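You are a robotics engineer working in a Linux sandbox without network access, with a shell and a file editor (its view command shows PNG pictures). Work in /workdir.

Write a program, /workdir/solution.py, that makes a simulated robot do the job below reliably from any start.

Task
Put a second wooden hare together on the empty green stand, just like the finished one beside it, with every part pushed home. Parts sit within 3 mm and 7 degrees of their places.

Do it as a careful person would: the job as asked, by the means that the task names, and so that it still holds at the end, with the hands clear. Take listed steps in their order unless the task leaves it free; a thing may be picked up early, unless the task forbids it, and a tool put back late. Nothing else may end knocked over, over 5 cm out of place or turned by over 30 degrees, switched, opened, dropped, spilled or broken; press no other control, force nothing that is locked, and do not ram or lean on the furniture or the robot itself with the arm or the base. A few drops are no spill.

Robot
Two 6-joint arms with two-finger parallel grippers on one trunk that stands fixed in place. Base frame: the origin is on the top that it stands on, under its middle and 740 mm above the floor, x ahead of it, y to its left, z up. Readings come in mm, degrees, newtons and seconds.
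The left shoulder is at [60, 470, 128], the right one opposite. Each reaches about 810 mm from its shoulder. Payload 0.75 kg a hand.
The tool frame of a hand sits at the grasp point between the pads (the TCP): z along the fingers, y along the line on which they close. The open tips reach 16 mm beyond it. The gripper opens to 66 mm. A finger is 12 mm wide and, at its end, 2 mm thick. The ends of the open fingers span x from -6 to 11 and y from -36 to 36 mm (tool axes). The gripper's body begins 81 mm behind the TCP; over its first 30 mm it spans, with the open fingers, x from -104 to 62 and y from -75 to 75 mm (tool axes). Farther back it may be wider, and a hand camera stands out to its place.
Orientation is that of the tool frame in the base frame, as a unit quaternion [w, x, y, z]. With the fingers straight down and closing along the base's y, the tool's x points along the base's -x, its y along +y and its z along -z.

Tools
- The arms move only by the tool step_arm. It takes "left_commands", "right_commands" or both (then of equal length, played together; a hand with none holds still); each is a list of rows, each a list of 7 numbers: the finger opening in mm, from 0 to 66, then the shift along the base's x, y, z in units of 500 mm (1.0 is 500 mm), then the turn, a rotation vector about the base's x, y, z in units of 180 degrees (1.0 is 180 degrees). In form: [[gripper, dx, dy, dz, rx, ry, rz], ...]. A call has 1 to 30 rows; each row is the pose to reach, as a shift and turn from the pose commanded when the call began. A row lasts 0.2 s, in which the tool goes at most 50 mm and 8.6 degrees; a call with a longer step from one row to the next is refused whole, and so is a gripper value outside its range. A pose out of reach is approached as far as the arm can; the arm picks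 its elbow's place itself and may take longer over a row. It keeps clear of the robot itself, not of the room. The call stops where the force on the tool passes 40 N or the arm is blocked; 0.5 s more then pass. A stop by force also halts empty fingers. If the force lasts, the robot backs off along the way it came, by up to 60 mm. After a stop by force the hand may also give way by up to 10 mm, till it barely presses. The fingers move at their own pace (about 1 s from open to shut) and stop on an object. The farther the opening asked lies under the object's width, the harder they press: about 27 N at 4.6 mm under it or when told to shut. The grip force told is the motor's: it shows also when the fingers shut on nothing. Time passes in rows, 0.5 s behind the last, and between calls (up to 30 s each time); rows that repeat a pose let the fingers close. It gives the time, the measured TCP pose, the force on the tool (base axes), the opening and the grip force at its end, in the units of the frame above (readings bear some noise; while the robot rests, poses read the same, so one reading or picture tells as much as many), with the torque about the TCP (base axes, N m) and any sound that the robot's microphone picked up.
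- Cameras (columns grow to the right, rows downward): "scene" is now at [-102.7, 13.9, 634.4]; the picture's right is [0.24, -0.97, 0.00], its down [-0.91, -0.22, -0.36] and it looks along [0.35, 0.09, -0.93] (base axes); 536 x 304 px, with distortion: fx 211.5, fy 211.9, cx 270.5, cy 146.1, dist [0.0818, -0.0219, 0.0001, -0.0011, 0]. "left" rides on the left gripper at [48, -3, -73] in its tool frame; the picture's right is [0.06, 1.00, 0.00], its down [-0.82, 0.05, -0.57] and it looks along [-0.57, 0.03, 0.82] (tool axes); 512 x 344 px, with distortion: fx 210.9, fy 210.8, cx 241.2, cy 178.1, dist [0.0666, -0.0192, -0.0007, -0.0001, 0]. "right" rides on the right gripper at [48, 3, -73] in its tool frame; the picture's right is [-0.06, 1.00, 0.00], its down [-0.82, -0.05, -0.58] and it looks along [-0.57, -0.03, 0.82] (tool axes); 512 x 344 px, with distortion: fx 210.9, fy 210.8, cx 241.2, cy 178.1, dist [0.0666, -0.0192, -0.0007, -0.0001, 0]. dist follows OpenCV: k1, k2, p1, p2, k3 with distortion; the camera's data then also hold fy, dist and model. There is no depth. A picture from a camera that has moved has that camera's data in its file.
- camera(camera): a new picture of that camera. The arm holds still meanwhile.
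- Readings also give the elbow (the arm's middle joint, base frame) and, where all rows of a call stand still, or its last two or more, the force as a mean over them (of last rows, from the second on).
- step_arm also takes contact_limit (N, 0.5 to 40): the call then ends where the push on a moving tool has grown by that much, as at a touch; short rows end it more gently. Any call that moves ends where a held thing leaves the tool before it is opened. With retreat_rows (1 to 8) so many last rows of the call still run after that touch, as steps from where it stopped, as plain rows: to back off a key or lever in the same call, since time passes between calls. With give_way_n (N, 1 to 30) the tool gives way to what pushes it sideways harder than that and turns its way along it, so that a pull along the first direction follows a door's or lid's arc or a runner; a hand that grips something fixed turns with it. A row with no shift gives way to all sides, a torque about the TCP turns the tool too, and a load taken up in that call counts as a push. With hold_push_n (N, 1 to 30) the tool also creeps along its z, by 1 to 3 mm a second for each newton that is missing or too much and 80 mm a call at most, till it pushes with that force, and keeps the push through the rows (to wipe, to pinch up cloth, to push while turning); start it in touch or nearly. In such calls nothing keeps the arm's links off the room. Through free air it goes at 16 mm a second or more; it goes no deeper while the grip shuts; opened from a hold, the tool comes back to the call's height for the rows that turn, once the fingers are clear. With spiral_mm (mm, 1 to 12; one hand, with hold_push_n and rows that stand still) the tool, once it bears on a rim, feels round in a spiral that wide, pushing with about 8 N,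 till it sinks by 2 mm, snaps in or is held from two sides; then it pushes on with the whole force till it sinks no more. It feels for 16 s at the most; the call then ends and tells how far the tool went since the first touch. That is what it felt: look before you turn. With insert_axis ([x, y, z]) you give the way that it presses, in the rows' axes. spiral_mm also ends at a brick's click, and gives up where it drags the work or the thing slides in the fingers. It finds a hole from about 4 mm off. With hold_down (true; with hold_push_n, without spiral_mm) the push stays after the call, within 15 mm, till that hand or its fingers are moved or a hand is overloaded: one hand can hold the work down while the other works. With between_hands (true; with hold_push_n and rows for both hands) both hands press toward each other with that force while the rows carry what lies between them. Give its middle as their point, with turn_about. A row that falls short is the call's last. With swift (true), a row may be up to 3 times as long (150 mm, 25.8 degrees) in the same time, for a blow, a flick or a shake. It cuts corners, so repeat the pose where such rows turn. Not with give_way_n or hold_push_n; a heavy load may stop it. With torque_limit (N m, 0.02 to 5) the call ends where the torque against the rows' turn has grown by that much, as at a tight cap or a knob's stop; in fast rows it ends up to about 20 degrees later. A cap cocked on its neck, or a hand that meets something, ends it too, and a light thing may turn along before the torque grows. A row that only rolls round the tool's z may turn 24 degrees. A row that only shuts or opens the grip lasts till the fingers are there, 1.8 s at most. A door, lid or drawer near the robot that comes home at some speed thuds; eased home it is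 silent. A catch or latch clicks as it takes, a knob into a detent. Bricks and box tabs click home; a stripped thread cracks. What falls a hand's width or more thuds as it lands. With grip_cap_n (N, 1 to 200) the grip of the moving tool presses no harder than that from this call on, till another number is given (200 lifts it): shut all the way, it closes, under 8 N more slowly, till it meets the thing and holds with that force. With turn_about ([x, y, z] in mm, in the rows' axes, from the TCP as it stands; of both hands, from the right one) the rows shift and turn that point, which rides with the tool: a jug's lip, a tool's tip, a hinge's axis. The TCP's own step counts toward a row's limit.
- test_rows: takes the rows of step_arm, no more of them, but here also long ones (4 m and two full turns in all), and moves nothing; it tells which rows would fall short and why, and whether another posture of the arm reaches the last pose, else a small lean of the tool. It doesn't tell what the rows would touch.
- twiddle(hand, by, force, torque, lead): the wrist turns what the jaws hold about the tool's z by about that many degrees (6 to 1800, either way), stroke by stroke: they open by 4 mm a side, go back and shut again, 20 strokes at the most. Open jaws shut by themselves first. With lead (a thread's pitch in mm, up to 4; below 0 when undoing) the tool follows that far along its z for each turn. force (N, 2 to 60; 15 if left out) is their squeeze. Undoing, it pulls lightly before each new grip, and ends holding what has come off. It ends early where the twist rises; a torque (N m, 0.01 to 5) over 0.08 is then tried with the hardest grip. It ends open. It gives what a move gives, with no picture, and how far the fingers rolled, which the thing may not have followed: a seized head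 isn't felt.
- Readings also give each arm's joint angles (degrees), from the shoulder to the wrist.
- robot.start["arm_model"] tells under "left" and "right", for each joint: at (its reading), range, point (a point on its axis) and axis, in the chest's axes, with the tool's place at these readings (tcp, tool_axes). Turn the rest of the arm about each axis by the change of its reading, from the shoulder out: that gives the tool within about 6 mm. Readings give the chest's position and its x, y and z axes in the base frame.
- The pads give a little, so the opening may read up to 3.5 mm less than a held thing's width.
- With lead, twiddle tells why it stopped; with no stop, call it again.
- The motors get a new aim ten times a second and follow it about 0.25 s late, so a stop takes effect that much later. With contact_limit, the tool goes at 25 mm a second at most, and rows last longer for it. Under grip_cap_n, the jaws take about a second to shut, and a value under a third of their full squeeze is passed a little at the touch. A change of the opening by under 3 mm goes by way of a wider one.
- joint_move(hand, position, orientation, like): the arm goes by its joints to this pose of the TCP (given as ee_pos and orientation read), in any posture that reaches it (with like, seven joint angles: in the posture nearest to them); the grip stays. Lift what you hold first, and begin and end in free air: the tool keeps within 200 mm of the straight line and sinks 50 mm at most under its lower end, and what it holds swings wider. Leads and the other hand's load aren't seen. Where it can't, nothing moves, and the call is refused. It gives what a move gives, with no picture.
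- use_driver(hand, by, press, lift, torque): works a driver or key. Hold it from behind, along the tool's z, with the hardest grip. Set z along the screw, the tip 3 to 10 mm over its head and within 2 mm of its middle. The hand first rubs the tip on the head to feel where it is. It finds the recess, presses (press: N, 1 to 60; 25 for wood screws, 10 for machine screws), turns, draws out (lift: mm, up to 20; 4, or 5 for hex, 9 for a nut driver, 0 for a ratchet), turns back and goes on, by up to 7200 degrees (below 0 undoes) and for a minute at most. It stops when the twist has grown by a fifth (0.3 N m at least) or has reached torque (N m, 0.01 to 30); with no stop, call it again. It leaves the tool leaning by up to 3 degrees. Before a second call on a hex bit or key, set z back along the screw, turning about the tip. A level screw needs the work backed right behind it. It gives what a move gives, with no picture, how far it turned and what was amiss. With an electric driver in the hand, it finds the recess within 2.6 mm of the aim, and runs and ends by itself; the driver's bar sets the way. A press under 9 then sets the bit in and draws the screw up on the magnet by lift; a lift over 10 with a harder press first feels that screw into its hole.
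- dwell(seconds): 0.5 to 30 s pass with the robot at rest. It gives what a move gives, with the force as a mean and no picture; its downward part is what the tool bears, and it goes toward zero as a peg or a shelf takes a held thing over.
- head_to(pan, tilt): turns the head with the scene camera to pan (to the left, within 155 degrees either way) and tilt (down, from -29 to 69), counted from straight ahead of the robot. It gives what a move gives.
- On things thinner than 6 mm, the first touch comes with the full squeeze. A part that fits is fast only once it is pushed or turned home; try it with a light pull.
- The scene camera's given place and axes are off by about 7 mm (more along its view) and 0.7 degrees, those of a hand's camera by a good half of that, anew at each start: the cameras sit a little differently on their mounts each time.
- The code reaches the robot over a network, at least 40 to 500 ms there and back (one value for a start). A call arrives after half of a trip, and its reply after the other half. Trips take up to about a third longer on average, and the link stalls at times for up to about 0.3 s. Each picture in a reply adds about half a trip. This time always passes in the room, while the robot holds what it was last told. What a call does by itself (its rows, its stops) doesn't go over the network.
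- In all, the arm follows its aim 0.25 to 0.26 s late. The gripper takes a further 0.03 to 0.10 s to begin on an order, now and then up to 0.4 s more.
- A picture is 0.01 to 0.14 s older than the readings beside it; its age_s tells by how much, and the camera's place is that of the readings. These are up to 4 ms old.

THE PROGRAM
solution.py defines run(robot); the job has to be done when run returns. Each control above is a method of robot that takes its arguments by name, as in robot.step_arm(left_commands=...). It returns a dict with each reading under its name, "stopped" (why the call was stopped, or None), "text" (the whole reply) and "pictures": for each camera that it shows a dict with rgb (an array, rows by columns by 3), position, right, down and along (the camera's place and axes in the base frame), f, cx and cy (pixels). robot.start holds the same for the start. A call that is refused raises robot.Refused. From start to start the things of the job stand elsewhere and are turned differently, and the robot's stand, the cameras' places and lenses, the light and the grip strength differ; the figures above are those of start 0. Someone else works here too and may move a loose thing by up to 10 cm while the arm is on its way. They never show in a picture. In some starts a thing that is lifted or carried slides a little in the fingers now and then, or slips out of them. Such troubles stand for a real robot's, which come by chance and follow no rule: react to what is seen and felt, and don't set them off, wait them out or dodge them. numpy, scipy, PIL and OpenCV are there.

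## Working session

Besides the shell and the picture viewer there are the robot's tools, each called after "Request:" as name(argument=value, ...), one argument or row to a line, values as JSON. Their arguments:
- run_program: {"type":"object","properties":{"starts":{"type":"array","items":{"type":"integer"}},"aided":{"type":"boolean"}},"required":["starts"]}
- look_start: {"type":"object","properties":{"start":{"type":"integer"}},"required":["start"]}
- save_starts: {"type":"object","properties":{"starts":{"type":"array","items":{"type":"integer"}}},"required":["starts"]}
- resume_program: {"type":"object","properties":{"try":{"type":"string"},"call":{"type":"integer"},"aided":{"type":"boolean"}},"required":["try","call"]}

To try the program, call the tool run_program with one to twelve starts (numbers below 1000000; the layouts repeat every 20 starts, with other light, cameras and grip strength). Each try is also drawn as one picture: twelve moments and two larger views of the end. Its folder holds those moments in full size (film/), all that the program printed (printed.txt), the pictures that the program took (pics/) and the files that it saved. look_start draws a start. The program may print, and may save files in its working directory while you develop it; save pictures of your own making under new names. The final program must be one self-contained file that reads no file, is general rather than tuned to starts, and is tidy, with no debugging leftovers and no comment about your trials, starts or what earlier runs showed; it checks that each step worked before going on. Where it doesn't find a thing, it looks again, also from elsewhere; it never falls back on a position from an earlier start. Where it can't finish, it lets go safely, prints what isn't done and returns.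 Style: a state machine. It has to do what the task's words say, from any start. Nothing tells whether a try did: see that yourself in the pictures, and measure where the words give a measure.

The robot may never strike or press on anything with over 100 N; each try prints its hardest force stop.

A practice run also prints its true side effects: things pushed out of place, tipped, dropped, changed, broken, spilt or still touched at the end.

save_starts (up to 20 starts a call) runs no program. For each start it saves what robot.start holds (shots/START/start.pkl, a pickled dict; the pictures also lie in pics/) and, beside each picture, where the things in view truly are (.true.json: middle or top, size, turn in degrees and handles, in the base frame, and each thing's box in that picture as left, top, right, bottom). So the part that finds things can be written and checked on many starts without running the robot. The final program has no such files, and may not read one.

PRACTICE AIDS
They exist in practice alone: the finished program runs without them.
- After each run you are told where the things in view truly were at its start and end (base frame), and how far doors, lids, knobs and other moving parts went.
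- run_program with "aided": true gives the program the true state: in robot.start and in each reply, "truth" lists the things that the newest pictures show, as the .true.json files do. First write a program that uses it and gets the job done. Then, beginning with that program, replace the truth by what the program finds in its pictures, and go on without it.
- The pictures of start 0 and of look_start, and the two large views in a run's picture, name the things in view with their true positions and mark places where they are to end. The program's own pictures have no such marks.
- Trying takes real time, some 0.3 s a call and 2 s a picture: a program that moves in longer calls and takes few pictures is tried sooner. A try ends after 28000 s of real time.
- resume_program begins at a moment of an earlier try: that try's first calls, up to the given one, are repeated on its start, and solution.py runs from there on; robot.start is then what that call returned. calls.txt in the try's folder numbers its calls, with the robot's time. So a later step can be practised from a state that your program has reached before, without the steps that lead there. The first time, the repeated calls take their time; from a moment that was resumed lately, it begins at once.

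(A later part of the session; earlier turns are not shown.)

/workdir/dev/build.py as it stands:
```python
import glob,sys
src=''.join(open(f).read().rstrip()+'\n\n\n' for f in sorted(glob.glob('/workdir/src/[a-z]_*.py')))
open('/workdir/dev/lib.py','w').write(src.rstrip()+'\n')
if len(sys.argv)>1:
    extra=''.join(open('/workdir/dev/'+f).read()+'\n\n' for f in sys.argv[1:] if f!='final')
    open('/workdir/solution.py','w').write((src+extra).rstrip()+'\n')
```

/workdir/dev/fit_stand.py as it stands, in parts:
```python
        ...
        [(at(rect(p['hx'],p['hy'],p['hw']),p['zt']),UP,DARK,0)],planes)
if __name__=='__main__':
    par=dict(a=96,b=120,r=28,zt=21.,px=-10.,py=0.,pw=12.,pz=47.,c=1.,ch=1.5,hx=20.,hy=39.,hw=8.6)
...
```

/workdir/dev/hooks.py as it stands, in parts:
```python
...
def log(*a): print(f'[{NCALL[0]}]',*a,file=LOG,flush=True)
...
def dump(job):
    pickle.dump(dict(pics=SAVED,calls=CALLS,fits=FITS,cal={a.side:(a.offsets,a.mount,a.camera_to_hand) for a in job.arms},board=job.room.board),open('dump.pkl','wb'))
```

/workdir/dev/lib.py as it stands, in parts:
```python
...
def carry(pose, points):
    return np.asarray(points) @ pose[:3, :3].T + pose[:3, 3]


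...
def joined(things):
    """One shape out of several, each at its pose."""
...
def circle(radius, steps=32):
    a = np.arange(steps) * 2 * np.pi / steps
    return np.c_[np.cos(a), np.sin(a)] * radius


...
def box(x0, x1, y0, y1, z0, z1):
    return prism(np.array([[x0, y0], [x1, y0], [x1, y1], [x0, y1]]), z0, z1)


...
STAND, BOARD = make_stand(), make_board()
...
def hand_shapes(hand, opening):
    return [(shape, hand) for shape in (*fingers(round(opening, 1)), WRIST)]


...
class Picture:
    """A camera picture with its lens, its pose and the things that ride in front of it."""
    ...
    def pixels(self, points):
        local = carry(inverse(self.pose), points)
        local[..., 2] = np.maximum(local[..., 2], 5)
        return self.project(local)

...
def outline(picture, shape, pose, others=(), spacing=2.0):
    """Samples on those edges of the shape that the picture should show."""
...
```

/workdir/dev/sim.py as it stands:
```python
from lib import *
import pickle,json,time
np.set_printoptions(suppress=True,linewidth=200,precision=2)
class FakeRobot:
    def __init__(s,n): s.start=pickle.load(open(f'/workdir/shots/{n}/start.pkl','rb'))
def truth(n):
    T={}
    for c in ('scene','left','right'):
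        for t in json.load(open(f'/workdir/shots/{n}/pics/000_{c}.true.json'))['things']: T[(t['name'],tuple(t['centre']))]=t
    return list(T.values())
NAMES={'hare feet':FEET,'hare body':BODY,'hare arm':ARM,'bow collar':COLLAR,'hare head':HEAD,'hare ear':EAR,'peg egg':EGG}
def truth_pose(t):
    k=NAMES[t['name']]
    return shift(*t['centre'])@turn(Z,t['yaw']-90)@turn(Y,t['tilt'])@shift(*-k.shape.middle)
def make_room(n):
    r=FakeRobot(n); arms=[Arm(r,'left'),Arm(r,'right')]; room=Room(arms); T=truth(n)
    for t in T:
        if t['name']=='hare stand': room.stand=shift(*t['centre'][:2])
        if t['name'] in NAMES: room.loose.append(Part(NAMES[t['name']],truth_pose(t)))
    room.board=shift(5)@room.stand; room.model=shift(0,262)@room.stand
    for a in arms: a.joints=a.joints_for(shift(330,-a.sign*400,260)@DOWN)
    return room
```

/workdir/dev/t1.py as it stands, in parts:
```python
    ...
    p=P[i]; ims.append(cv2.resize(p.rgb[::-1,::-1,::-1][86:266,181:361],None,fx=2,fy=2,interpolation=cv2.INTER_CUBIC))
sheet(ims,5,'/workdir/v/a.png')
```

```bash
cd /workdir; cat runs/009_start17/log.txt | cut -c1-190
```

```text
[7]   cal stand pic[1] s0.34 n48 [177.2  65.7  -5.1] h-1.9 t0.1 moved [-12.8  -4.3  -5.1  -0.1   0.1  -1.9]
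[9]   cal stand pic[2] s0.63 n140 [179.9  84.8 -13.6] h-2.4 t3.5 moved [-10.1  14.8 -13.6   3.    1.8  -2.4]
[11]   cal stand pic[3] s0.55 n208 [195.2  85.3  -8.8] h-2.2 t3.5 moved [ 5.2 15.3 -8.8  3.5  0.7 -2.2]
[13]   cal stand pic[4] s0.66 n212 [184.2  84.6  -4.2] h-2.7 t2.7 moved [-5.8 14.6 -4.2  2.3  1.5 -2.7]
[15]   cal stand pic[5] s0.66 n191 [188.7  90.7  -1.3] h-1.7 t3.1 moved [-1.3 20.7 -1.3  2.9  1.2 -1.7]
[17]   cal stand pic[6] s0.59 n72 [188.9  91.1  -9.4] h-0.4 t1.6 moved [-1.1 21.1 -9.4  1.6 -0.1 -0.4]
[19]   cal stand pic[7] s0.60 n227 [193.1  87.3   2.2] h-1.5 t3.8 moved [ 3.1 17.3  2.2  2.8  2.5 -1.6]
[21]   cal stand pic[8] s0.54 n234 [198.5  83.3  -3.9] h-2.2 t3.5 moved [ 8.5 13.3 -3.9  3.4  0.9 -2.2]
[25]   cal stand pic[10] s0.09 n78 [171.7  70.    0.4] h-3.7 t0.1 moved [-18.3   0.    0.4  -0.1   0.1  -3.7]
[27]   cal stand pic[11] s0.71 n142 [212.4  77.1  -0.5] h-4.0 t1.8 moved [22.4  7.1 -0.5  0.6 -1.7 -4. ]
[29]   cal stand pic[12] s0.65 n203 [195.1  73.6   0.7] h-3.8 t1.0 moved [ 5.1  3.6  0.7  0.8 -0.7 -3.8]
[31]   cal stand pic[13] s0.74 n198 [196.6  79.2  -4.3] h-4.2 t1.2 moved [ 6.6  9.2 -4.3 -0.5 -1.1 -4.2]
[33]   cal stand pic[14] s0.72 n146 [194.9  87.6  -4.3] h-4.3 t1.9 moved [ 4.9 17.6 -4.3  0.5 -1.8 -4.3]
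[35]   cal stand pic[15] s0.64 n42 [204.4  84.2  11.5] h-2.4 t1.7 moved [14.4 14.2 11.5  0.8 -1.5 -2.4]
[35] skip view right 90 85 no clear way
[37]   cal stand pic[16] s0.60 n244 [191.7  71.2  -0. ] h-4.1 t1.3 moved [ 1.7  1.2 -0.   0.8 -1.  -4.1]
[38] stand [196.  68.   0.] h-0.8 t0.0 truth [190.  70.   0.] h0.0 t0.0
[38] left [ 0.54 -0.23  0.04  0.15 -3.06  1.92] [-4.1  -1.49  6.57  0.02 -0.1  -0.44] [ 0.99 -0.27 -1.01  0.09 -0.18 -0.06]
[38] right [-1.46 -0.23 -0.24  0.94  1.54 -4.7 ] [ 1.1   1.67  0.53  0.04 -0.   -0.12] [ 1.    0.14  1.01  0.03 -0.07 -0.07]
[38]   res left [-0.13 -1.48 -0.08  0.12 -0.19 -0.25]
[38]   res left [ 0.21  0.21 -0.19  0.01  0.27  0.02]
[38]   res left [-0.6  -0.04 -0.26 -0.03 -0.18  0.14]
[38]   res left [-0.09  0.26 -0.19 -0.03 -0.31  0.38]
[38]   res left [ 0.47 -0.16  2.58 -1.9  -1.33  0.84]
[38]   res left [ 0.67  0.33  0.58 -0.52  0.87 -0.09]
[38]   res left [ 0.07 -0.34  0.06  0.07  0.45  0.13]
[38]   res right [ 0.09  1.76 -0.72  0.23 -0.04 -0.17]
[38]   res right [-0.31 -0.32 -0.18 -0.34 -0.    0.01]
[38]   res right [-0.17  0.14 -0.2  -0.14 -0.36 -0.13]
[38]   res right [ 0.56  0.05  0.67 -0.23 -0.37  0.02]
[38]   res right [ 0.12 -0.02  0.67 -0.14  0.21 -0.11]
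[38] == feet right 0.7 open 60 [ 251.2 -289.     6.7] h71.2 t8.0 t 62.9
[40]   loose feet pic[17] s0.64 n282 [ 250.  -287.2    2.5] h70.5 t8.0 moved [-1.2  1.8 -4.2 15.5 -3.2 -0.7]
[42]   loose feet pic[17, 18] s0.57 n621 [ 250.4 -286.9    2.9] h70.7 t8.1 moved [ 0.4  0.2  0.4  0.1 -0.4  0.1]
[50] at grasp 0.8622587831803269 [ 0.68 -0.26  0.66  0.72 -0.97 -0.36]
[51] closed 41.3 of 42 32.7 [ 0.24  0.08  0.47  0.76 -0.81 -0.35]
[52]   held feet pic[19] s0.57 n378 [ 250.6 -286.6    2.7] h69.9 t7.3 moved [ 0.2  0.3 -0.2 -0.8 -0.4 -0.9]
[52]    in hand vs plan [ 0.22  0.04  1.15 -0.25 -1.63  0.61]
[54]   held feet pic[20] s0.47 n378 [ 248.7 -288.3   30.4] h70.2 t6.7 moved [ 0.1 -0.  -0.1 -0.1  1.4  0.3]
[57]   hare 0 pic[21] s0.58 n257 [196.   68.2   0.5] h-0.7 t0.1 moved [ 0.   0.2  0.5  0.  -0.1  0.1]
[57]   held feet pic[21] s0.64 n376 [186.8  68.5  56.9] h-0.7 t2.1 moved [ 0.2  0.3 -0.4  0.8 -1.3  0. ]
[67]   hare 0 pic[22] s0.61 n214 [196.7  68.    0.6] h-0.9 t0.0 moved [ 0.7 -0.1  0.2 -0.1  0.1 -0.2]
[67]   held feet pic[22] s0.65 n376 [185.3  67.8  49.8] h-0.7 t0.1 moved [-0.  -0.   0.1  0.1  0.2  0. ]
[67] align 1.41 [-1.45 -0.39 -0.31  0.15 -0.02  0.17]
[76]   hare 0 pic[23] s0.59 n246 [196.4  68.    0.9] h-0.6 t0.1 moved [-0.3  0.   0.2  0.  -0.1  0.3]
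[76]   held feet pic[23] s0.66 n376 [187.7  69.1  51.3] h-0.5 t0.7 moved [-0.   0.   0.  -0.   0.1 -0. ]
[76] align 1.98 [ 1.36  0.92  0.97  0.41 -0.46  0.11]
[82]   hare 0 pic[24] s0.59 n218 [196.4  68.1   0.9] h-0.8 t0.1 moved [ 0.1  0.1 -0.   0.   0.  -0.1]
[82]   held feet pic[24] s0.65 n376 [186.1  68.1  50.9] h-0.6 t0.3 moved [ 0.   0.  -0.   0.1 -0.1  0. ]
[82] align 0.61 [-0.28 -0.14  0.56  0.04 -0.22  0.13]
[83] probe [-0.55 -0.54 -6.72 -0.18  0.02  0.11] F [-0.09  0.85  1.64]
[84]   hare 0 pic[25] s0.64 n254 [196.1  67.7   0.6] h-0.8 t0.0 moved [-0.4 -0.5 -0.2  0.   0.  -0. ]
[84]   held feet pic[25] s0.71 n379 [185.8  67.6  41.6] h-0.5 t1.4 moved [-0.1 -0.1  0.5 -1.   0.7  0.1]
[84]    seen [-0.27 -0.2  -6.02 -1.18  0.75  0.24]
[85] down [ 0.74 -0.11  0.37 -0.08  0.09  0.06] F [1.36 6.91 1.65]
[86]   hare 0 pic[26] s0.63 n305 [196.3  67.4   0.7] h-0.4 t0.2 moved [ 0.3 -0.3  0.1  0.  -0.2  0.4]
[86]   held feet pic[26] s0.76 n330 [186.8  67.6  22.8] h-0.7 t2.3 moved [ 0.1 -0.1 -0.2 -2.2 -0.7  0. ]
[86]    seen [ 0.6   0.12  0.09 -2.26 -0.44 -0.34]
[87] push 4 [ 0.86  0.3   1.01  0.4  -0.25 -0.23] F [0.69 6.28 3.57] lag [-0.1  -0.29  0.37  0.37 -0.26 -0.4 ]
[88] push 8 [ 0.79  0.65  0.1   0.76 -0.04 -0.23] F [-0.47 -0.13 12.31] lag [ 0.01  1.8   0.26  0.07 -0.23 -0.24]
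[89] push 14 [ 0.67  1.28 -0.92  1.09 -0.17 -0.12] F [-0.54 -1.52 16.23] lag [ 0.18  2.28  0.32 -0.27 -0.42 -0.28]
[90]   hare 0 pic[27] s0.64 n290 [196.6  68.2   0.8] h-0.6 t0.1 moved [ 0.2  0.9  0.1  0.   0.1 -0.2]
[90]   held feet pic[27] s0.76 n340 [186.9  68.4  23. ] h-0.6 t1.7 moved [-0.  -0.3  1.2 -2.7 -0.2 -0.1]
[90]    seen [ 0.41  0.1   0.18 -1.58 -0.48 -0.03]
[91] relaxed [ 0.63 -0.45  0.78 -1.7  -0.59  0.08] F [-1.9 -5.  -0.7]
[94]   hare 0 pic[28] s0.61 n286 [196.6  67.7  -0.5] h-0.3 t0.3 moved [ 0.1 -0.6 -1.3 -0.1 -0.1  0.2]
[94]   check feet pic[28] s0.77 n260 [187.   67.7  21.8] h-0.3 t0.9 moved [ 0.5 -0.1  0.3 -0.7 -0.1 -0. ]
[96] == egg left 0.0 open 44 [371.5  33.6  10.3] h-134.8 t0.0 t 34.3
[98]   loose egg pic[29] s0.44 n101 [370.5  33.1   9.8] h-135.0 t0.0 moved [-1.  -0.5 -0.4  0.   0.  -0.2]
[100]   loose egg pic[29, 30] s0.35 n226 [370.9  32.8  10.3] h-136.1 t0.2 moved [ 0.4 -0.3  0.5  0.1  0.1 -1.1]
[104] at grasp 0.3918660278363835 [ 0.01 -0.32  0.27  0.59  0.5   0.03]
[105] closed 24.1 of 26 33.6 [-0.13 -0.12 -0.06  0.6   0.63 -0.1 ]
[106]   held egg pic[31] s0.46 n139 [371.2  33.7  10.5] h-136.3 t2.6 moved [ 0.3  0.9  0.2  2.5 -0.5 -0.3]
[106]    in hand vs plan [ 0.43  0.17 -0.5  -0.45  2.15  0.42]
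[108]   held egg pic[32] s0.50 n139 [372.2  32.   37.9] h-136.3 t2.7 moved [ 0.   0.1  0.   0.  -0.   0. ]
[111]   hare 1 pic[33] s0.62 n208 [197.   67.2   0.8] h0.1 t0.0 moved [ 0.4 -0.4  1.3  0.1  0.3  0.5]
[111]   held egg pic[33] s0.41 n138 [219.5 107.1  53.4] h0.1 t2.8 moved [ 0.3  0.  -0.3 -0.2 -0.1  0.1]
[113]   hare 1 pic[34] s0.66 n318 [197.1  67.6   0.3] h0.1 t0.1 moved [ 0.2  0.3 -0.6  0.1 -0.1 -0. ]
[113]   held egg pic[34] s0.44 n137 [216.7 106.2  35.3] h-0.0 t1.4 moved [-0.1 -0.2 -0.1 -1.1  1.2  0.1]
[113] align 0.56 [-0.52 -0.52  0.46 -0.64  1.33 -0.16]
[119]   hare 1 pic[35] s0.65 n319 [196.9  69.4  -0.2] h1.0 t0.0 moved [-0.3  1.8 -0.5 -0.1  0.1  0.9]
[119]   held egg pic[35] s0.43 n138 [217.5 107.2  34.7] h0.1 t0.5 moved [ 0.   0.2 -0.   0.5 -0.   0. ]
[119] align 0.7 [ 1.22 -1.59  0.48 -0.13  0.52 -0.97]
[121]   hare 1 pic[36] s0.65 n315 [196.8  69.5  -0.2] h0.9 t0.1 moved [-0.   0.1  0.1 -0.  -0.1 -0.1]
[121]   held egg pic[36] s0.44 n137 [216.  108.8  34.9] h1.1 t0.9 moved [-0.  -0.2  0.  -0.5  0.1  0.2]
[121] align 0.62 [-0.32 -0.08  0.51 -0.66  0.73  0.18]
[122] probe [-0.33  0.67 -5.    0.32 -0.01 -0.35] F [-0.6   0.91  3.23]
[123]   hare 1 pic[37] s0.52 n349 [196.9  70.2   0.2] h1.5 t0.2 moved [ 0.1  0.7  0.4  0.1 -0.1  0.6]
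[123]   held egg pic[37] s0.41 n113 [215.7 109.5  26.8] h0.5 t1.0 moved [-0.1  0.1 -0.1 -0.2  1.  -0.1]
[123]    seen [-0.28 -0.12 -5.5   0.02  1.11 -1.  ]
[124] down [-0.    0.26  0.59 -0.13  0.09 -0.38] F [-0.95  1.19  4.63]
[125]   hare 1 pic[38] s0.50 n353 [196.9  70.5   0.1] h1.7 t0.2 moved [ 0.   0.4 -0.1 -0.  -0.   0.2]
[125]   held egg pic[38] s0.41 n109 [215.9 109.9  22.9] h1.0 t0.2 moved [ 0.1  0.  -0.  -0.2  0.1 -0.1]
[125]    seen [ 0.19 -0.17  0.66 -0.26  0.24 -0.65]
[126] push 4 [ 0.53 -0.26  0.08  0.19 -0.15 -0.53] F [-1.54  4.85  6.25] lag [ 0.05  1.07 -0.29  0.02 -0.23  0.81]
[127] push 8 [ 1.52 -0.21 -0.92 -0.06 -0.56 -0.52] F [-1.89  1.16 16.43] lag [-0.23  1.5   0.47  0.77 -0.8   0.57]
[128] push 14 [ 2.58  0.02 -1.62 -0.15 -0.91 -0.73] F [-3.2   3.25 26.05] lag [-0.26  2.17  0.42  1.06 -1.24  0.82]
[129]   hare 1 pic[39] s0.50 n355 [197.4  69.9   0.2] h1.7 t0.2 moved [ 0.5 -0.6  0.1 -0.   0.1  0. ]
[129]   held egg pic[39] s0.39 n110 [217.5 109.8  21.1] h1.0 t1.3 moved [-0.7 -0.3  0.5 -1.   1.8  0.1]
[129]    seen [ 1.11  0.13 -1.2  -1.14  0.78 -0.69]
[130] relaxed [ 1.21 -0.04 -1.09 -1.25  0.76 -0.73] F [-0.1 -3.4  3.2]
[133]   hare 1 pic[40] s0.56 n343 [198.1  67.5   0.1] h0.4 t0.2 moved [ 0.7 -2.4 -0.1 -0.   0.3 -1.3]
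[133]   check egg pic[40] s0.31 n88 [217.9 106.9  21.5] h0.3 t0.2 moved [-0.1  0.2 -0.6 -0.2 -0.1 -0. ]
[134] == body right 0.0 open 62 [ 255.6 -156.8    6. ] h165.2 t0.0 t 132.2
[137]   loose body pic[41] s0.36 n231 [ 255.9 -157.1    7.6] h165.7 t0.4 moved [ 0.3 -0.3  1.6 -0.2 -0.4  0.5]
[139]   loose body pic[41, 42] s0.34 n523 [ 256.2 -156.9    8.8] h164.9 t0.3 moved [ 0.2  0.2  1.1  0.5  0.5 -0.8]
[144] at grasp 0.5643366684254292 [-0.35 -0.36 -0.46  0.56  0.13 -0.26]
[145] closed 43.8 of 44 32.3 [-0.22  0.51  0.14  0.78  0.08 -0.29]
[146]   held body pic[43] s0.29 n327 [ 256.  -156.1    8.7] h164.5 t1.8 moved [-0.2  0.8 -0.1  1.   1.2 -0.4]
[146]    in hand vs plan [ 0.93  0.02  0.08 -0.09 -1.1   0.13]
[148]   held body pic[44] s0.27 n327 [ 255.3 -156.4   35.3] h164.7 t1.9 moved [-0.  -0.1  0.  -0.   0.1  0.1]
[151]   hare 2 pic[45] s0.52 n260 [197.8  67.8   0.7] h0.6 t0.1 moved [-0.3  0.3  0.6 -0.  -0.   0.2]
[151]   held body pic[45] s0.37 n321 [185.6  64.   51.7] h0.4 t3.9 moved [-0.5  0.1  0.   0.1  0.8 -0.1]
[161]   hare 2 pic[46] s0.50 n233 [198.4  68.5   0.9] h0.8 t0.1 moved [ 0.6  0.6  0.2  0.  -0.1  0.2]
[161]   held body pic[46] s0.35 n314 [187.7  69.   49.8] h0.8 t0.9 moved [-0. -0.  0.  0. -0.  0.]
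[161] align 2.54 [-0.72  0.66 -0.65  0.66  0.52 -0.02]
[165]   hare 2 pic[47] s0.50 n221 [197.6  68.2   0.6] h0.4 t0.1 moved [-0.7 -0.3 -0.3 -0.   0.  -0.4]
[165]   held body pic[47] s0.35 n312 [188.1  67.8  50.5] h0.7 t0.1 moved [ 0.  -0.1  0.  -0.1 -0.1 -0.2]
[165] align 0.91 [ 0.44 -0.32  0.35  0.15 -0.03  0.29]
[166] probe [-1.   -0.85 -5.8   0.23  0.3  -0.29] F [0.05 0.99 1.11]
[167]   hare 2 pic[48] s0.51 n260 [197.9  67.5   0.7] h0.8 t0.1 moved [ 0.3 -0.6  0.1  0.   0.   0.4]
[167]   held body pic[48] s0.34 n322 [186.6  67.3  41.8] h0.2 t0.5 moved [-0.   0.  -0.   0.   0.1  0. ]
[167]    seen [-1.31 -0.1  -5.9   0.25  0.33 -0.63]
[168] down [-1.05 -0.49  2.45  0.13 -0.27  0.01] F [-0.85  1.92 11.45]
[169]   hare 2 pic[49] s0.55 n289 [198.1  67.1   0.8] h0.9 t0.1 moved [ 0.2 -0.5  0.1 -0.1 -0.   0.1]
[169]   held body pic[49] s0.34 n328 [186.7  67.   34.2] h0.9 t0.2 moved [-0.2  0.  -0.   0.1  0.3  0.1]
[169]    seen [-1.43  0.01  2.35  0.26  0.05 -0.06]
[170] push 4 [-1.39  0.48  2.18  0.51 -0.43  0.53] F [-1.74  1.5  13.46] lag [-0.42  1.73 -0.04  0.16 -0.   -0.23]
[171] push 8 [-1.18  0.79  2.39  0.64 -0.32  0.44] F [-1.79 -7.05 11.98] lag [-0.35  1.92 -0.04  0.4  -0.55  0.42]
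[172] push 14 [-1.21  1.85  1.75  1.21 -0.47  0.5 ] F [-1.41 -4.85 17.88] lag [-0.39  2.51  0.38  0.47 -0.49  0.41]
[173]   hare 2 pic[50] s0.53 n288 [198.2  68.    0.9] h1.0 t0.1 moved [ 0.   1.   0.1  0.  -0.   0.1]
[173]   held body pic[50] s0.33 n329 [186.9  68.2  33.9] h1.4 t0.2 moved [-0.1 -0.6  0.3 -1.   0.3  0. ]
[173]    seen [-1.35  0.31  1.93  0.19 -0.17  0.47]
[174] relaxed [-1.25  0.41  2.13  0.19 -0.17  0.47] F [-0.4  2.7  4.9]
[177]   hare 2 pic[51] s0.53 n267 [198.3  67.7   0.7] h0.8 t0.1 moved [ 0.2 -0.3 -0.2  0.1  0.  -0.1]
[177]   check body pic[51] s0.35 n222 [186.2  67.3  33.1] h0.2 t2.3 moved [-2.2 -0.3  1.4 -0.4  2.1 -0.7]
[178] == arm right 0.4 open 35.5 [333.3 -16.6  31. ] h161.2 t0.0 t 233.4
[180]   loose arm pic[52] s0.45 n83 [333.6 -16.5  31. ] h160.1 t0.1 moved [ 0.3  0.1  0.   0.  -0.1 -1.1]
[182]   loose arm pic[52, 53] s0.39 n182 [333.8 -16.2  31. ] h160.6 t0.1 moved [ 0.2  0.3 -0.1 -0.1  0.1  0.4]
[185] at grasp 0.9360538873733367 [-0.78 -0.06 -0.34  0.35 -0.05  0.13]
[186] closed 16.4 of 17.5 32.9 [-0.47  0.14 -0.23  0.36 -0.06  0.2 ]
[187]   held arm pic[54] s0.33 n100 [333.7 -15.5  31. ] h161.3 t1.1 moved [-0.1  0.7  0.1  0.8 -0.7  0.7]
[187]    in hand vs plan [-0.9  -0.28 -0.05  0.33 -0.65 -0.66]
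[189]   held arm pic[55] s0.38 n99 [335.4 -13.8  58.7] h161.2 t1.6 moved [-0.   0.1 -0.1  0.1 -0.2 -0.1]
[191]   hare 3 pic[56] s0.49 n264 [198.   68.9   0.9] h1.1 t0.1 moved [-0.3  1.2  0.2 -0.1 -0.   0.3]
[191]   held arm pic[56] s0.51 n76 [188.3  19.2  77.1] h-178.8 t1.1 moved [ 0.1  0.   0.  -0.1  0.8  0.2]
[196]   hare 3 pic[57] s0.50 n310 [198.1  68.5   0.8] h0.9 t0.1 moved [ 0.1 -0.4 -0.1  0.  -0.  -0.2]
[196]   held arm pic[57] s0.47 n75 [188.6  31.8  74.3] h-178.4 t0.5 moved [ 0.1 -0.   0.  -0.2  0.3  0.2]
[196] align 0.86 [-0.31  0.28  0.54  0.    0.39  0.66]
[197] probe [ 0.63  4.15 -0.27 -0.29 -0.11  0.1 ] F [-1.15 -4.96 -0.74]
[198]   hare 3 pic[58] s0.51 n335 [198.3  68.6   1.1] h0.8 t0.1 moved [ 0.2  0.1  0.4 -0.  -0.  -0.1]
[198]   held arm pic[58] s0.51 n58 [189.4  38.4  73.5] h-179.0 t0.8 moved [ 0.   0.2 -0.  -0.5  0.1 -0. ]
[198]    seen [ 0.53  4.2  -0.81 -0.78  0.02  0.2 ]
[199] down [ 0.4   0.98 -0.53 -0.31  0.05 -0.27] F [-0.72 -4.58  0.24]
[200]   hare 3 pic[59] s0.53 n416 [198.1  68.6   0.9] h0.9 t0.1 moved [-0.2 -0.  -0.2 -0.   0.   0.1]
[200]   held arm pic[59] s0.55 n35 [189.   47.5  73.7] h-179.5 t0.2 moved [ 0.   0.  -0.   0.1 -0.  -0. ]
[200]    seen [ 0.52  1.01 -0.32 -0.17 -0.02 -0.41]
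[201] push 3 [ 0.28  1.32 -0.22 -0.16 -0.04 -0.25] F [-0.79 -5.66 -0.9 ] lag [ 0.14  0.97 -0.8   0.36  0.23 -0.43]
[202] push 6 [ 0.12  5.41 -0.5  -0.17 -0.06 -0.08] F [-1.43 -6.37 -0.75] lag [ 0.11  0.75 -0.49  0.34  0.14 -0.29]
[203]   hare 3 pic[60] s0.52 n420 [198.2  72.6   0.8] h-0.1 t0.1 moved [ 0.1  4.  -0.2  0.1 -0.1 -1. ]
[203]   held arm pic[60] s0.58 n34 [188.7  52.   73.5] h-179.2 t0.3 moved [ 0.   0.   0.  -0.1 -0.1 -0. ]
[203]    seen [ 0.36  1.39 -0.31 -0.36 -0.05  0.93]
[204] relaxed [ 0.25  1.25 -0.35 -0.52 -0.05  0.93] F [-0.8 -2.4 -1.3]
[207]   hare 3 pic[61] s0.52 n403 [198.4  72.7   0.4] h-0.1 t0.1 moved [ 0.3  0.1 -0.4 -0.1 -0.1  0. ]
[207]   check arm pic[61] s0.52 n22 [188.2  50.3  73.4] h179.5 t0.1 moved [-0.  -0.4 -0.  -0.1  0.1 -0.4]
[208] == arm left 0.0 open 35.5 [349.5 245.7  31. ] h-2.8 t0.0 t 178.2
[210]   loose arm pic[62] s0.33 n94 [349.4 244.8  30.7] h-2.5 t0.1 moved [-0.1 -1.  -0.3 -0.1  0.   0.2]
[212]   loose arm pic[62, 63] s0.32 n209 [349.4 244.4  31. ] h-2.9 t0.2 moved [-0.  -0.4  0.3 -0.1  0.  -0.3]
[220] at grasp 0.6854907586119787 [-0.55  0.12  0.12 -0.24  0.09 -0.33]
[221] closed 16.4 of 17.5 32.4 [-0.35  0.01  0.13 -0.22  0.11 -0.25]
[222]   held arm pic[64] s0.26 n114 [349.1 244.5  30.9] h-2.3 t1.2 moved [-0.3  0.1 -0.1 -0.2 -1.1  0.6]
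[222]    in hand vs plan [ 0.19  0.32  0.15 -1.51  0.03 -0.12]
[224]   held arm pic[65] s0.30 n112 [348.4 245.5  58.9] h-2.3 t1.3 moved [ 0.  -0.1 -0.  -0.4  0.1  0. ]
[226]   hare 4 pic[66] s0.47 n329 [198.2  71.5   0.3] h0.0 t0.2 moved [-0.2 -1.3 -0.1 -0.1 -0.1  0.2]
[226]   held arm pic[66] s0.29 n81 [189.2 125.5  72.5] h-0.0 t1.1 moved [-0.2  0.1 -0.2 -0.  -0.5  0.3]
[230]   hare 4 pic[67] s0.48 n449 [198.6  71.3   0.2] h0.1 t0.2 moved [ 0.4 -0.1 -0.2 -0.   0.1  0.1]
[230]   held arm pic[67] s0.29 n70 [188.  107.5  72.7] h-0.2 t0.8 moved [ 0.  -0.2  0.   0.4 -0.5 -0.2]
[230] align 0.93 [-0.35 -0.85 -0.35  0.2  -0.61 -0.32]
[231] probe [-0.66 -4.74 -0.64  0.44  0.11  0.07] F [-1.42  3.08 -0.15]
[232]   hare 4 pic[68] s0.43 n447 [198.1  71.7   0.1] h0.3 t0.2 moved [-0.5  0.4 -0.1 -0.1  0.   0.1]
[232]   held arm pic[68] s0.20 n47 [187.5 101.1  72.5] h0.1 t0.8 moved [-0.1 -0.1 -0.   0.1 -0.6 -0.1]
[232]    seen [-0.29 -5.21 -0.6   0.64 -0.5  -0.2 ]
[233] down [ 0.44 -1.68 -0.77  0.21 -0.31  0.1 ] F [-1.74  3.7   0.48]
[234]   hare 4 pic[69] s0.43 n492 [198.4  70.5   0.2] h0.5 t0.2 moved [ 0.4 -1.1  0.1  0.  -0.   0.2]
[234]   held arm pic[69] s0.19 n37 [188.2  92.1  72.2] h0.5 t0.5 moved [-0.1 -0.1  0.  -0.1 -0.   0.1]
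[234]    seen [ 0.11 -0.6  -0.88  0.14 -0.33  0.04]
[235] push 3 [ 0.95 -3.54 -0.65  0.31  0.15  0.49] F [-1.37  3.46  0.13] lag [-0.18  0.24 -0.15  0.84  0.1  -1.28]
[236] push 6 [ 0.94 -6.75 -0.78 -0.02 -0.11  0.16] F [-1.33  3.75  0.65] lag [ 0.11  0.27 -0.37  0.28  0.05 -0.28]
[237]   hare 4 pic[70] s0.43 n496 [199.2  64.5   0.1] h0.7 t0.1 moved [ 0.8 -6.1 -0.1  0.   0.1  0.2]
[237]   held arm pic[70] s0.20 n34 [189.   85.9  72.3] h0.7 t0.3 moved [-0.  -0.1  0.  -0.1  0.1  0.1]
[237]    seen [ 0.07 -0.67 -0.61 -0.17 -0.12  0.02]
[238] relaxed [ 0.11 -0.88 -0.6  -0.17 -0.08  0.18] F [-0.3  1.8  0.2]
[241]   hare 4 pic[71] s0.40 n433 [199.3  64.   -0.1] h0.7 t0.2 moved [ 0.1 -0.5 -0.1  0.  -0.1  0.1]
[241]   check arm pic[71] s0.17 n19 [189.   86.1  72.9] h0.7 t0.2 moved [ 0.   0.1 -0.   0.  -0.  -0. ]
[242] == collar left 0.0 open 48 [289.9 137.8  10. ] h-19.8 t0.0 t 306.6
[244]   loose collar pic[72] s0.57 n136 [290.1 137.9   9.8] h-19.5 t0.1 moved [ 0.2  0.2 -0.2  0.   0.1  0.3]
[246]   loose collar pic[72, 73] s0.51 n304 [290.2 137.8  10. ] h-19.5 t0.4 moved [ 0.  -0.2  0.2  0.2  0.2 -0. ]
[251] at grasp 0.9468453622728153 [-1.04  0.76 -0.41 -0.38 -0.16  0.09]
[252] closed 28.3 of 30 32.9 [ 2.73  2.07 -0.07 -0.49 -0.71  0.55]
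[253]   held collar pic[74] s0.05 n176 [290.9 138.   10.2] h-19.9 t0.3 moved [ 0.7  0.2  0.2 -0.  -0.5 -0.4]
[253]    in hand vs plan [ 1.28 -2.46 -0.3  -0.36  0.38  0.92]
[255]   held collar pic[75] s0.18 n171 [291.2 138.1  36.5] h-19.4 t2.1 moved [ 1.4 -0.4  1.   0.2  1.7  0.9]
[257]   hare 5 pic[76] s0.41 n330 [200.   62.5   0.2] h0.4 t0.1 moved [ 0.6 -1.4  0.3  0.2  0.1 -0.3]
[257]   held collar pic[76] s0.14 n170 [186.7  61.4 132.7] h0.6 t0.6 moved [ 0.1 -0.   0.  -0.1  0.4  0.2]
[264]   hare 5 pic[77] s0.40 n347 [200.2  62.8   0.1] h0.3 t0.1 moved [ 0.2  0.2 -0.1 -0.   0.1 -0.2]
[264]   held collar pic[77] s0.17 n169 [190.5  62.7 122.3] h0.4 t1.0 moved [0.1 0.1 0.1 0.1 0.5 0.1]
[264] align 0.72 [0.04 0.19 0.73 0.11 0.86 0.1 ]
[265] probe [ 0.37 -1.28  0.54 -0.38 -0.02 -0.04] F [ 0.1  -0.06 13.72]
[266]   hare 5 pic[78] s0.39 n358 [200.   62.6   0.2] h0.4 t0.1 moved [-0.2 -0.2  0.1 -0.2 -0.1  0.1]
[266]   held collar pic[78] s0.18 n168 [190.8  61.3 119.5] h0.3 t1.1 moved [ 0.1  0.  -0.1  0.   1.   0. ]
[266]    seen [ 0.62 -1.32  0.37 -0.15  1.02 -0.12]
[268]   hare 5 pic[79] s0.39 n379 [200.4  62.4   0. ] h0.7 t0.1 moved [ 0.4 -0.1 -0.1  0.2 -0.   0.3]
[268]   held collar pic[79] s0.14 n168 [192.6  61.8 124.7] h0.4 t1.0 moved [ 0.2  0.  -0.   0.1  1.   0.1]
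[277]   hare 5 pic[80] s0.41 n370 [200.1  62.4  -0.2] h0.5 t0.1 moved [-0.3 -0.1 -0.2  0.   0.  -0.2]
[277]   held collar pic[80] s0.18 n168 [190.   62.  120.5] h0.7 t1.2 moved [-0.1  0.  -0.2  0.1 -1.  -0.1]
[277] align 0.76 [-0.02 -0.02 -0.77  0.02 -1.18  0.2 ]
[278] probe [-0.69 -1.34  0.25 -0.86 -0.18  0.09] F [ 0.15  0.18 13.36]
[279]   hare 5 pic[81] s0.41 n358 [200.4  62.1   0. ] h0.3 t0.1 moved [ 0.3 -0.3  0.2 -0.2  0.  -0.2]
[279]   held collar pic[81] s0.17 n168 [189.5  60.8 119. ] h0.7 t0.7 moved [ 0.   0.  -0.   0.1  0.1  0.1]
[279]    seen [-1.02 -1.46 -0.02 -0.57 -0.06  0.32]
[281]   hare 5 pic[82] s0.42 n359 [200.4  62.    0.1] h0.4 t0.1 moved [-0.  -0.1  0.1  0.2  0.   0.1]
[281]   held collar pic[82] s0.17 n168 [189.4  63.2 122.4] h0.5 t0.1 moved [ 0.  -0.  -0.1  0.  -0.1  0. ]
[285]   hare 5 pic[83] s0.41 n361 [200.2  62.1   0.3] h0.4 t0.2 moved [-0.2  0.1  0.2  0.   0.1  0. ]
[285]   held collar pic[83] s0.18 n168 [190.3  62.1 121.9] h0.5 t0.6 moved [0.  0.  0.  0.1 0.1 0. ]
[285] align 0.52 [-0.13  0.22  0.07  0.47  0.09  0.08]
[286] probe [ 0.4  -1.42 -0.35 -0.33 -0.01  0.06] F [-0.1  -1.08 12.45]
[287]   hare 5 pic[84] s0.40 n367 [200.4  61.9  -0. ] h0.5 t0.1 moved [ 0.3 -0.2 -0.3 -0.2 -0.2  0.1]
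[287]   held collar pic[84] s0.18 n168 [190.8  60.5 119. ] h0.5 t0.2 moved [ 0.  0. -0.  0. -0.  0.]
[287]    seen [ 0.41 -1.46 -0.03 -0.15  0.11 -0.05]
[289]   hare 5 pic[85] s0.40 n371 [200.3  61.9   0. ] h0.6 t0.1 moved [-0.2  0.   0.   0.2  0.   0.1]
[289]   held collar pic[85] s0.17 n168 [190.6  61.  124.7] h0.5 t0.3 moved [-0.2  0.   0.1  0.  -0.  -0. ]
[293]   hare 5 pic[86] s0.41 n365 [200.4  62.2   0.1] h0.5 t0.2 moved [ 0.1  0.3  0.1  0.1  0.  -0.1]
[293]   held collar pic[86] s0.18 n168 [190.9  61.9 121. ] h0.9 t0.2 moved [ 0.1  0.  -0.1  0.   0.2 -0. ]
[293] align 0.97 [ 0.43  0.11 -0.64  0.05  0.04  0.35]
[294] probe [ 0.08 -2.57  0.03 -0.62  0.04 -0.13] F [ 0.02  0.42 13.87]
[295]   hare 5 pic[87] s0.41 n365 [200.5  62.1   0.1] h0.4 t0.1 moved [ 0.1 -0.1 -0.1 -0.2  0.  -0.2]
[295]   held collar pic[87] s0.18 n168 [190.6  59.2 119.1] h0.5 t0.4 moved [ 0.  -0.1 -0.1  0.1  0.   0.1]
[295]    seen [-0.08 -2.96  0.02 -0.34  0.03  0.14]
[296] NO ENTRY
```

```bash
cd /workdir; tail -n 22 runs/009_start9/log.txt | cut -c1-190
```

```text
[115]   hare 1 pic[35] s0.55 n417 [236.8  17.   -0. ] h0.6 t0.2 moved [-0.1 -0.3  0.1 -0.1  0.2  0.2]
[115]   held egg pic[35] s0.46 n105 [256.4  56.   26.3] h90.2 t0.9 moved [ 0.   0.  -0.1 -0.6  0.3  0. ]
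[115]    seen [-0.1  -0.38 -5.54 -0.56  0.44 -0.38]
[116] down [ 0.46 -1.03  0.07 -0.07 -0.08 -0.47] F [-1.85  6.14  1.71]
[117]   hare 1 pic[36] s0.55 n408 [236.8  16.2  -0.3] h0.8 t0.0 moved [ 0.  -0.8 -0.3  0.2 -0.1  0.2]
[117]   held egg pic[36] s0.44 n99 [256.5  54.6  21.9] h90.2 t1.3 moved [-0.4 -0.6  0.  -0.9  0.6  0.1]
[117]    seen [ 0.08 -1.06  0.18 -1.17  0.67 -0.55]
[118] push 4 [ 0.19 -1.2  -0.28 -0.07  0.19 -0.46] F [-2.05  6.8   4.09] lag [ 0.11  1.03  0.02 -0.16 -0.18  0.86]
[119] push 8 [ 0.45 -1.07 -0.5  -0.08 -0.21 -0.56] F [-0.97 -0.57 14.17] lag [-0.02  1.42  0.87  0.58 -0.88  0.81]
[120] push 14 [ 0.99 -0.41 -1.13 -0.37 -0.44 -0.48] F [-1.2  -0.3  20.49] lag [-0.22  2.21  0.53  0.7  -1.02  0.77]
[121]   hare 1 pic[37] s0.55 n426 [236.9  15.6  -0. ] h0.8 t0.1 moved [ 0.  -0.6  0.2 -0.1  0.1  0. ]
[121]   held egg pic[37] s0.44 n103 [257.4  55.3  20.9] h90.3 t1.0 moved [ 0.2  0.2  0.3 -0.7  0.3  0. ]
[121]    seen [ 1.05  0.3  -0.94 -0.92 -0.19 -0.48]
[122] relaxed [ 1.26  0.26 -0.76 -1.01 -0.2  -0.66] F [ 0.7 -0.5  1.7]
[125]   hare 1 pic[38] s0.55 n381 [237.   15.9  -0.1] h0.3 t0.2 moved [ 0.2  0.4 -0.  -0.   0.1 -0.5]
[125]   check egg pic[38] s0.49 n81 [257.1  55.3  20.8] h90.3 t0.4 moved [ 0.2  0.2 -1.   0.5 -0.1  0. ]
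[126] == body left 0.0 open 62 [381.  -9.   0.] h-171.1 t0.0 t 165.3
[128]   loose body pic[39] s0.21 n241 [383.2  -9.2  -0.2] h-169.2 t0.5 moved [ 2.2 -0.2 -0.2 -0.4 -0.3  1.9]
[128] NOT THERE
[129] == body left 0.0 open 62 [381.  -9.   0.] h-171.1 t0.0 t 174.2
[131]   loose body pic[40] s0.21 n240 [382.8  -8.9   0.1] h-168.9 t0.3 moved [ 1.8  0.1  0.1 -0.2 -0.2  2.2]
[131] NOT THERE
```

View /workdir/runs/009_start17/film.png

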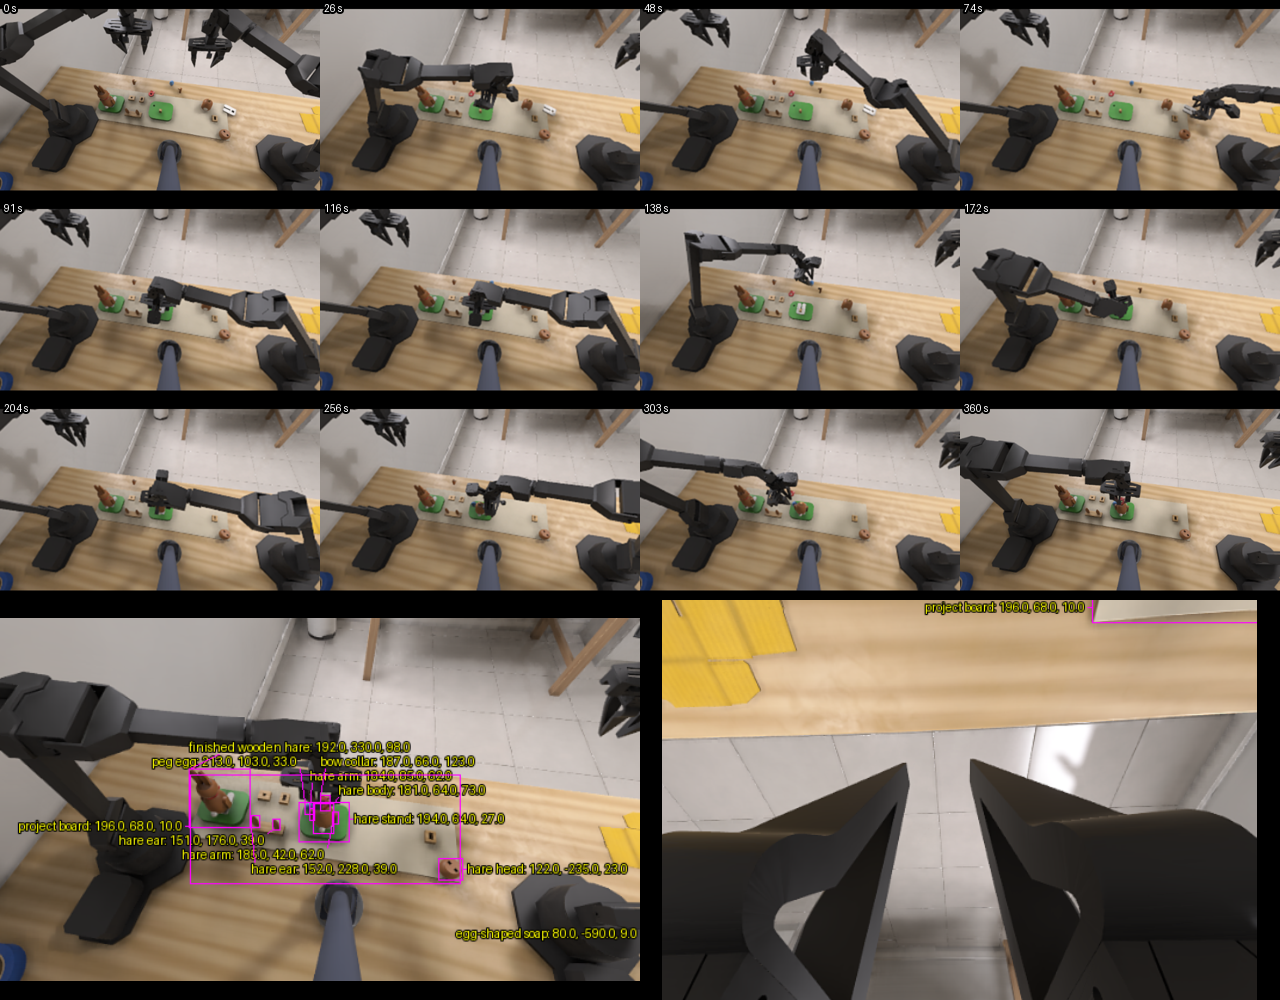

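```bash
cd /workdir
cd dev; cat > ov.py <<'E'
from lib import *
import pickle,sys,glob
np.set_printoptions(suppress=True,linewidth=200,precision=2)
BYNAME={k.name:k for k in KINDS}
def load(run):
    return pickle.load(open(glob.glob(f'/workdir/runs/{run}/dump.pkl')[0],'rb'))
def picture(d):
    T=d['pose']
    p=Picture(dict(rgb=d['rgb'],f=d['focus'][0],fy=d['focus'][1],cx=d['centre'][0],cy=d['centre'][1],dist=d['lens'],right=T[:3,0],down=T[:3,1],along=T[:3,2],position=T[:3,3]))
    if d.get('hand') is not None: p.riders=hand_shapes(d['hand'],d['opening'])[:2]
    p.joints,p.opening,p.side=d['joints'],d['opening'],d['side']
    return p
def shape_of(name):
    if name in BYNAME: return BYNAME[name].shape
    if name=='stand': return STAND
    order=[(k,s) for k in KINDS for s in k.seats]
    return joined([(STAND,np.eye(4))]+[(k.shape,s) for k,s in order[:int(name)]])
def draw(p,items,size=380,text='',box=None,gain=1.,lines=True):
    O=[outline(p,s,T,items,1.5) for s,T in items]
    if box is None:
        uv=p.pixels(carry(items[0][1],items[0][0].points)); c=(uv.min(0)+uv.max(0))/2; h=min((uv.max(0)-uv.min(0)).max()/2+12,170); box=(c[0]-h,c[1]-h,c[0]+h,c[1]+h)
    sc=size/(box[2]-box[0]); A=np.array([[-sc,0,box[2]*sc],[0,-sc,box[3]*sc]])
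    im=cv2.warpAffine(np.clip(p.image[:,:,::-1]*gain,0,255).astype(np.uint8),A,(size,int(round(sc*(box[3]-box[1])))),flags=cv2.INTER_CUBIC)
    if lines:
      for o,col in zip(O,[(255,255,0)]+[(0,255,255)]*30):
        for u in o.pixels@A[:,:2].T+A[:,2]: cv2.circle(im,(int(u[0]*8),int(u[1]*8)),5,col,-1,cv2.LINE_AA,3)
    cv2.putText(im,text,(3,14),0,.45,(0,255,0),1); return im
def sheet(ims,cols,name='/workdir/v/a.png'):
    H=max(i.shape[0] for i in ims); W=max(i.shape[1] for i in ims)
    ims=[cv2.copyMakeBorder(i,0,H-i.shape[0],0,W-i.shape[1],0) for i in ims]
    while len(ims)%cols: ims.append(ims[0]*0)
    cv2.imwrite(name,np.vstack([np.hstack(ims[i:i+cols]) for i in range(0,len(ims),cols)]))
if __name__=='__main__':
    ims=[]; full=False
    for a in sys.argv[2:]:
        if '_' in a: D=load(a); continue
        full=a.endswith('f'); bare=a.endswith('b'); i=int(a.rstrip('fb')); p=picture(D['pics'][i])
        F={}
        for f in D['fits']:
            if f['pics'] and f['pics'][-1]==i and f['pose'] is not None: F[f['tag']+f['name']]=f
        F=list(F.values())[::-1]
        items=[(shape_of(f['name']),f['pose']) for f in F]
        ims.append(draw(p,items,512 if full or not F else 380,f'{i} '+' '.join(f"{f['name']} {f['score']:.2f}" for f in F),(0,0,512,344) if full or not F else None,lines=not bare))
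    sheet(ims,int(sys.argv[1]))
E
python ov.py 4 009_start17 73 74 77 78 42 43 47 50 57 60 69 009_start9 39
```

```text
(no output)
```

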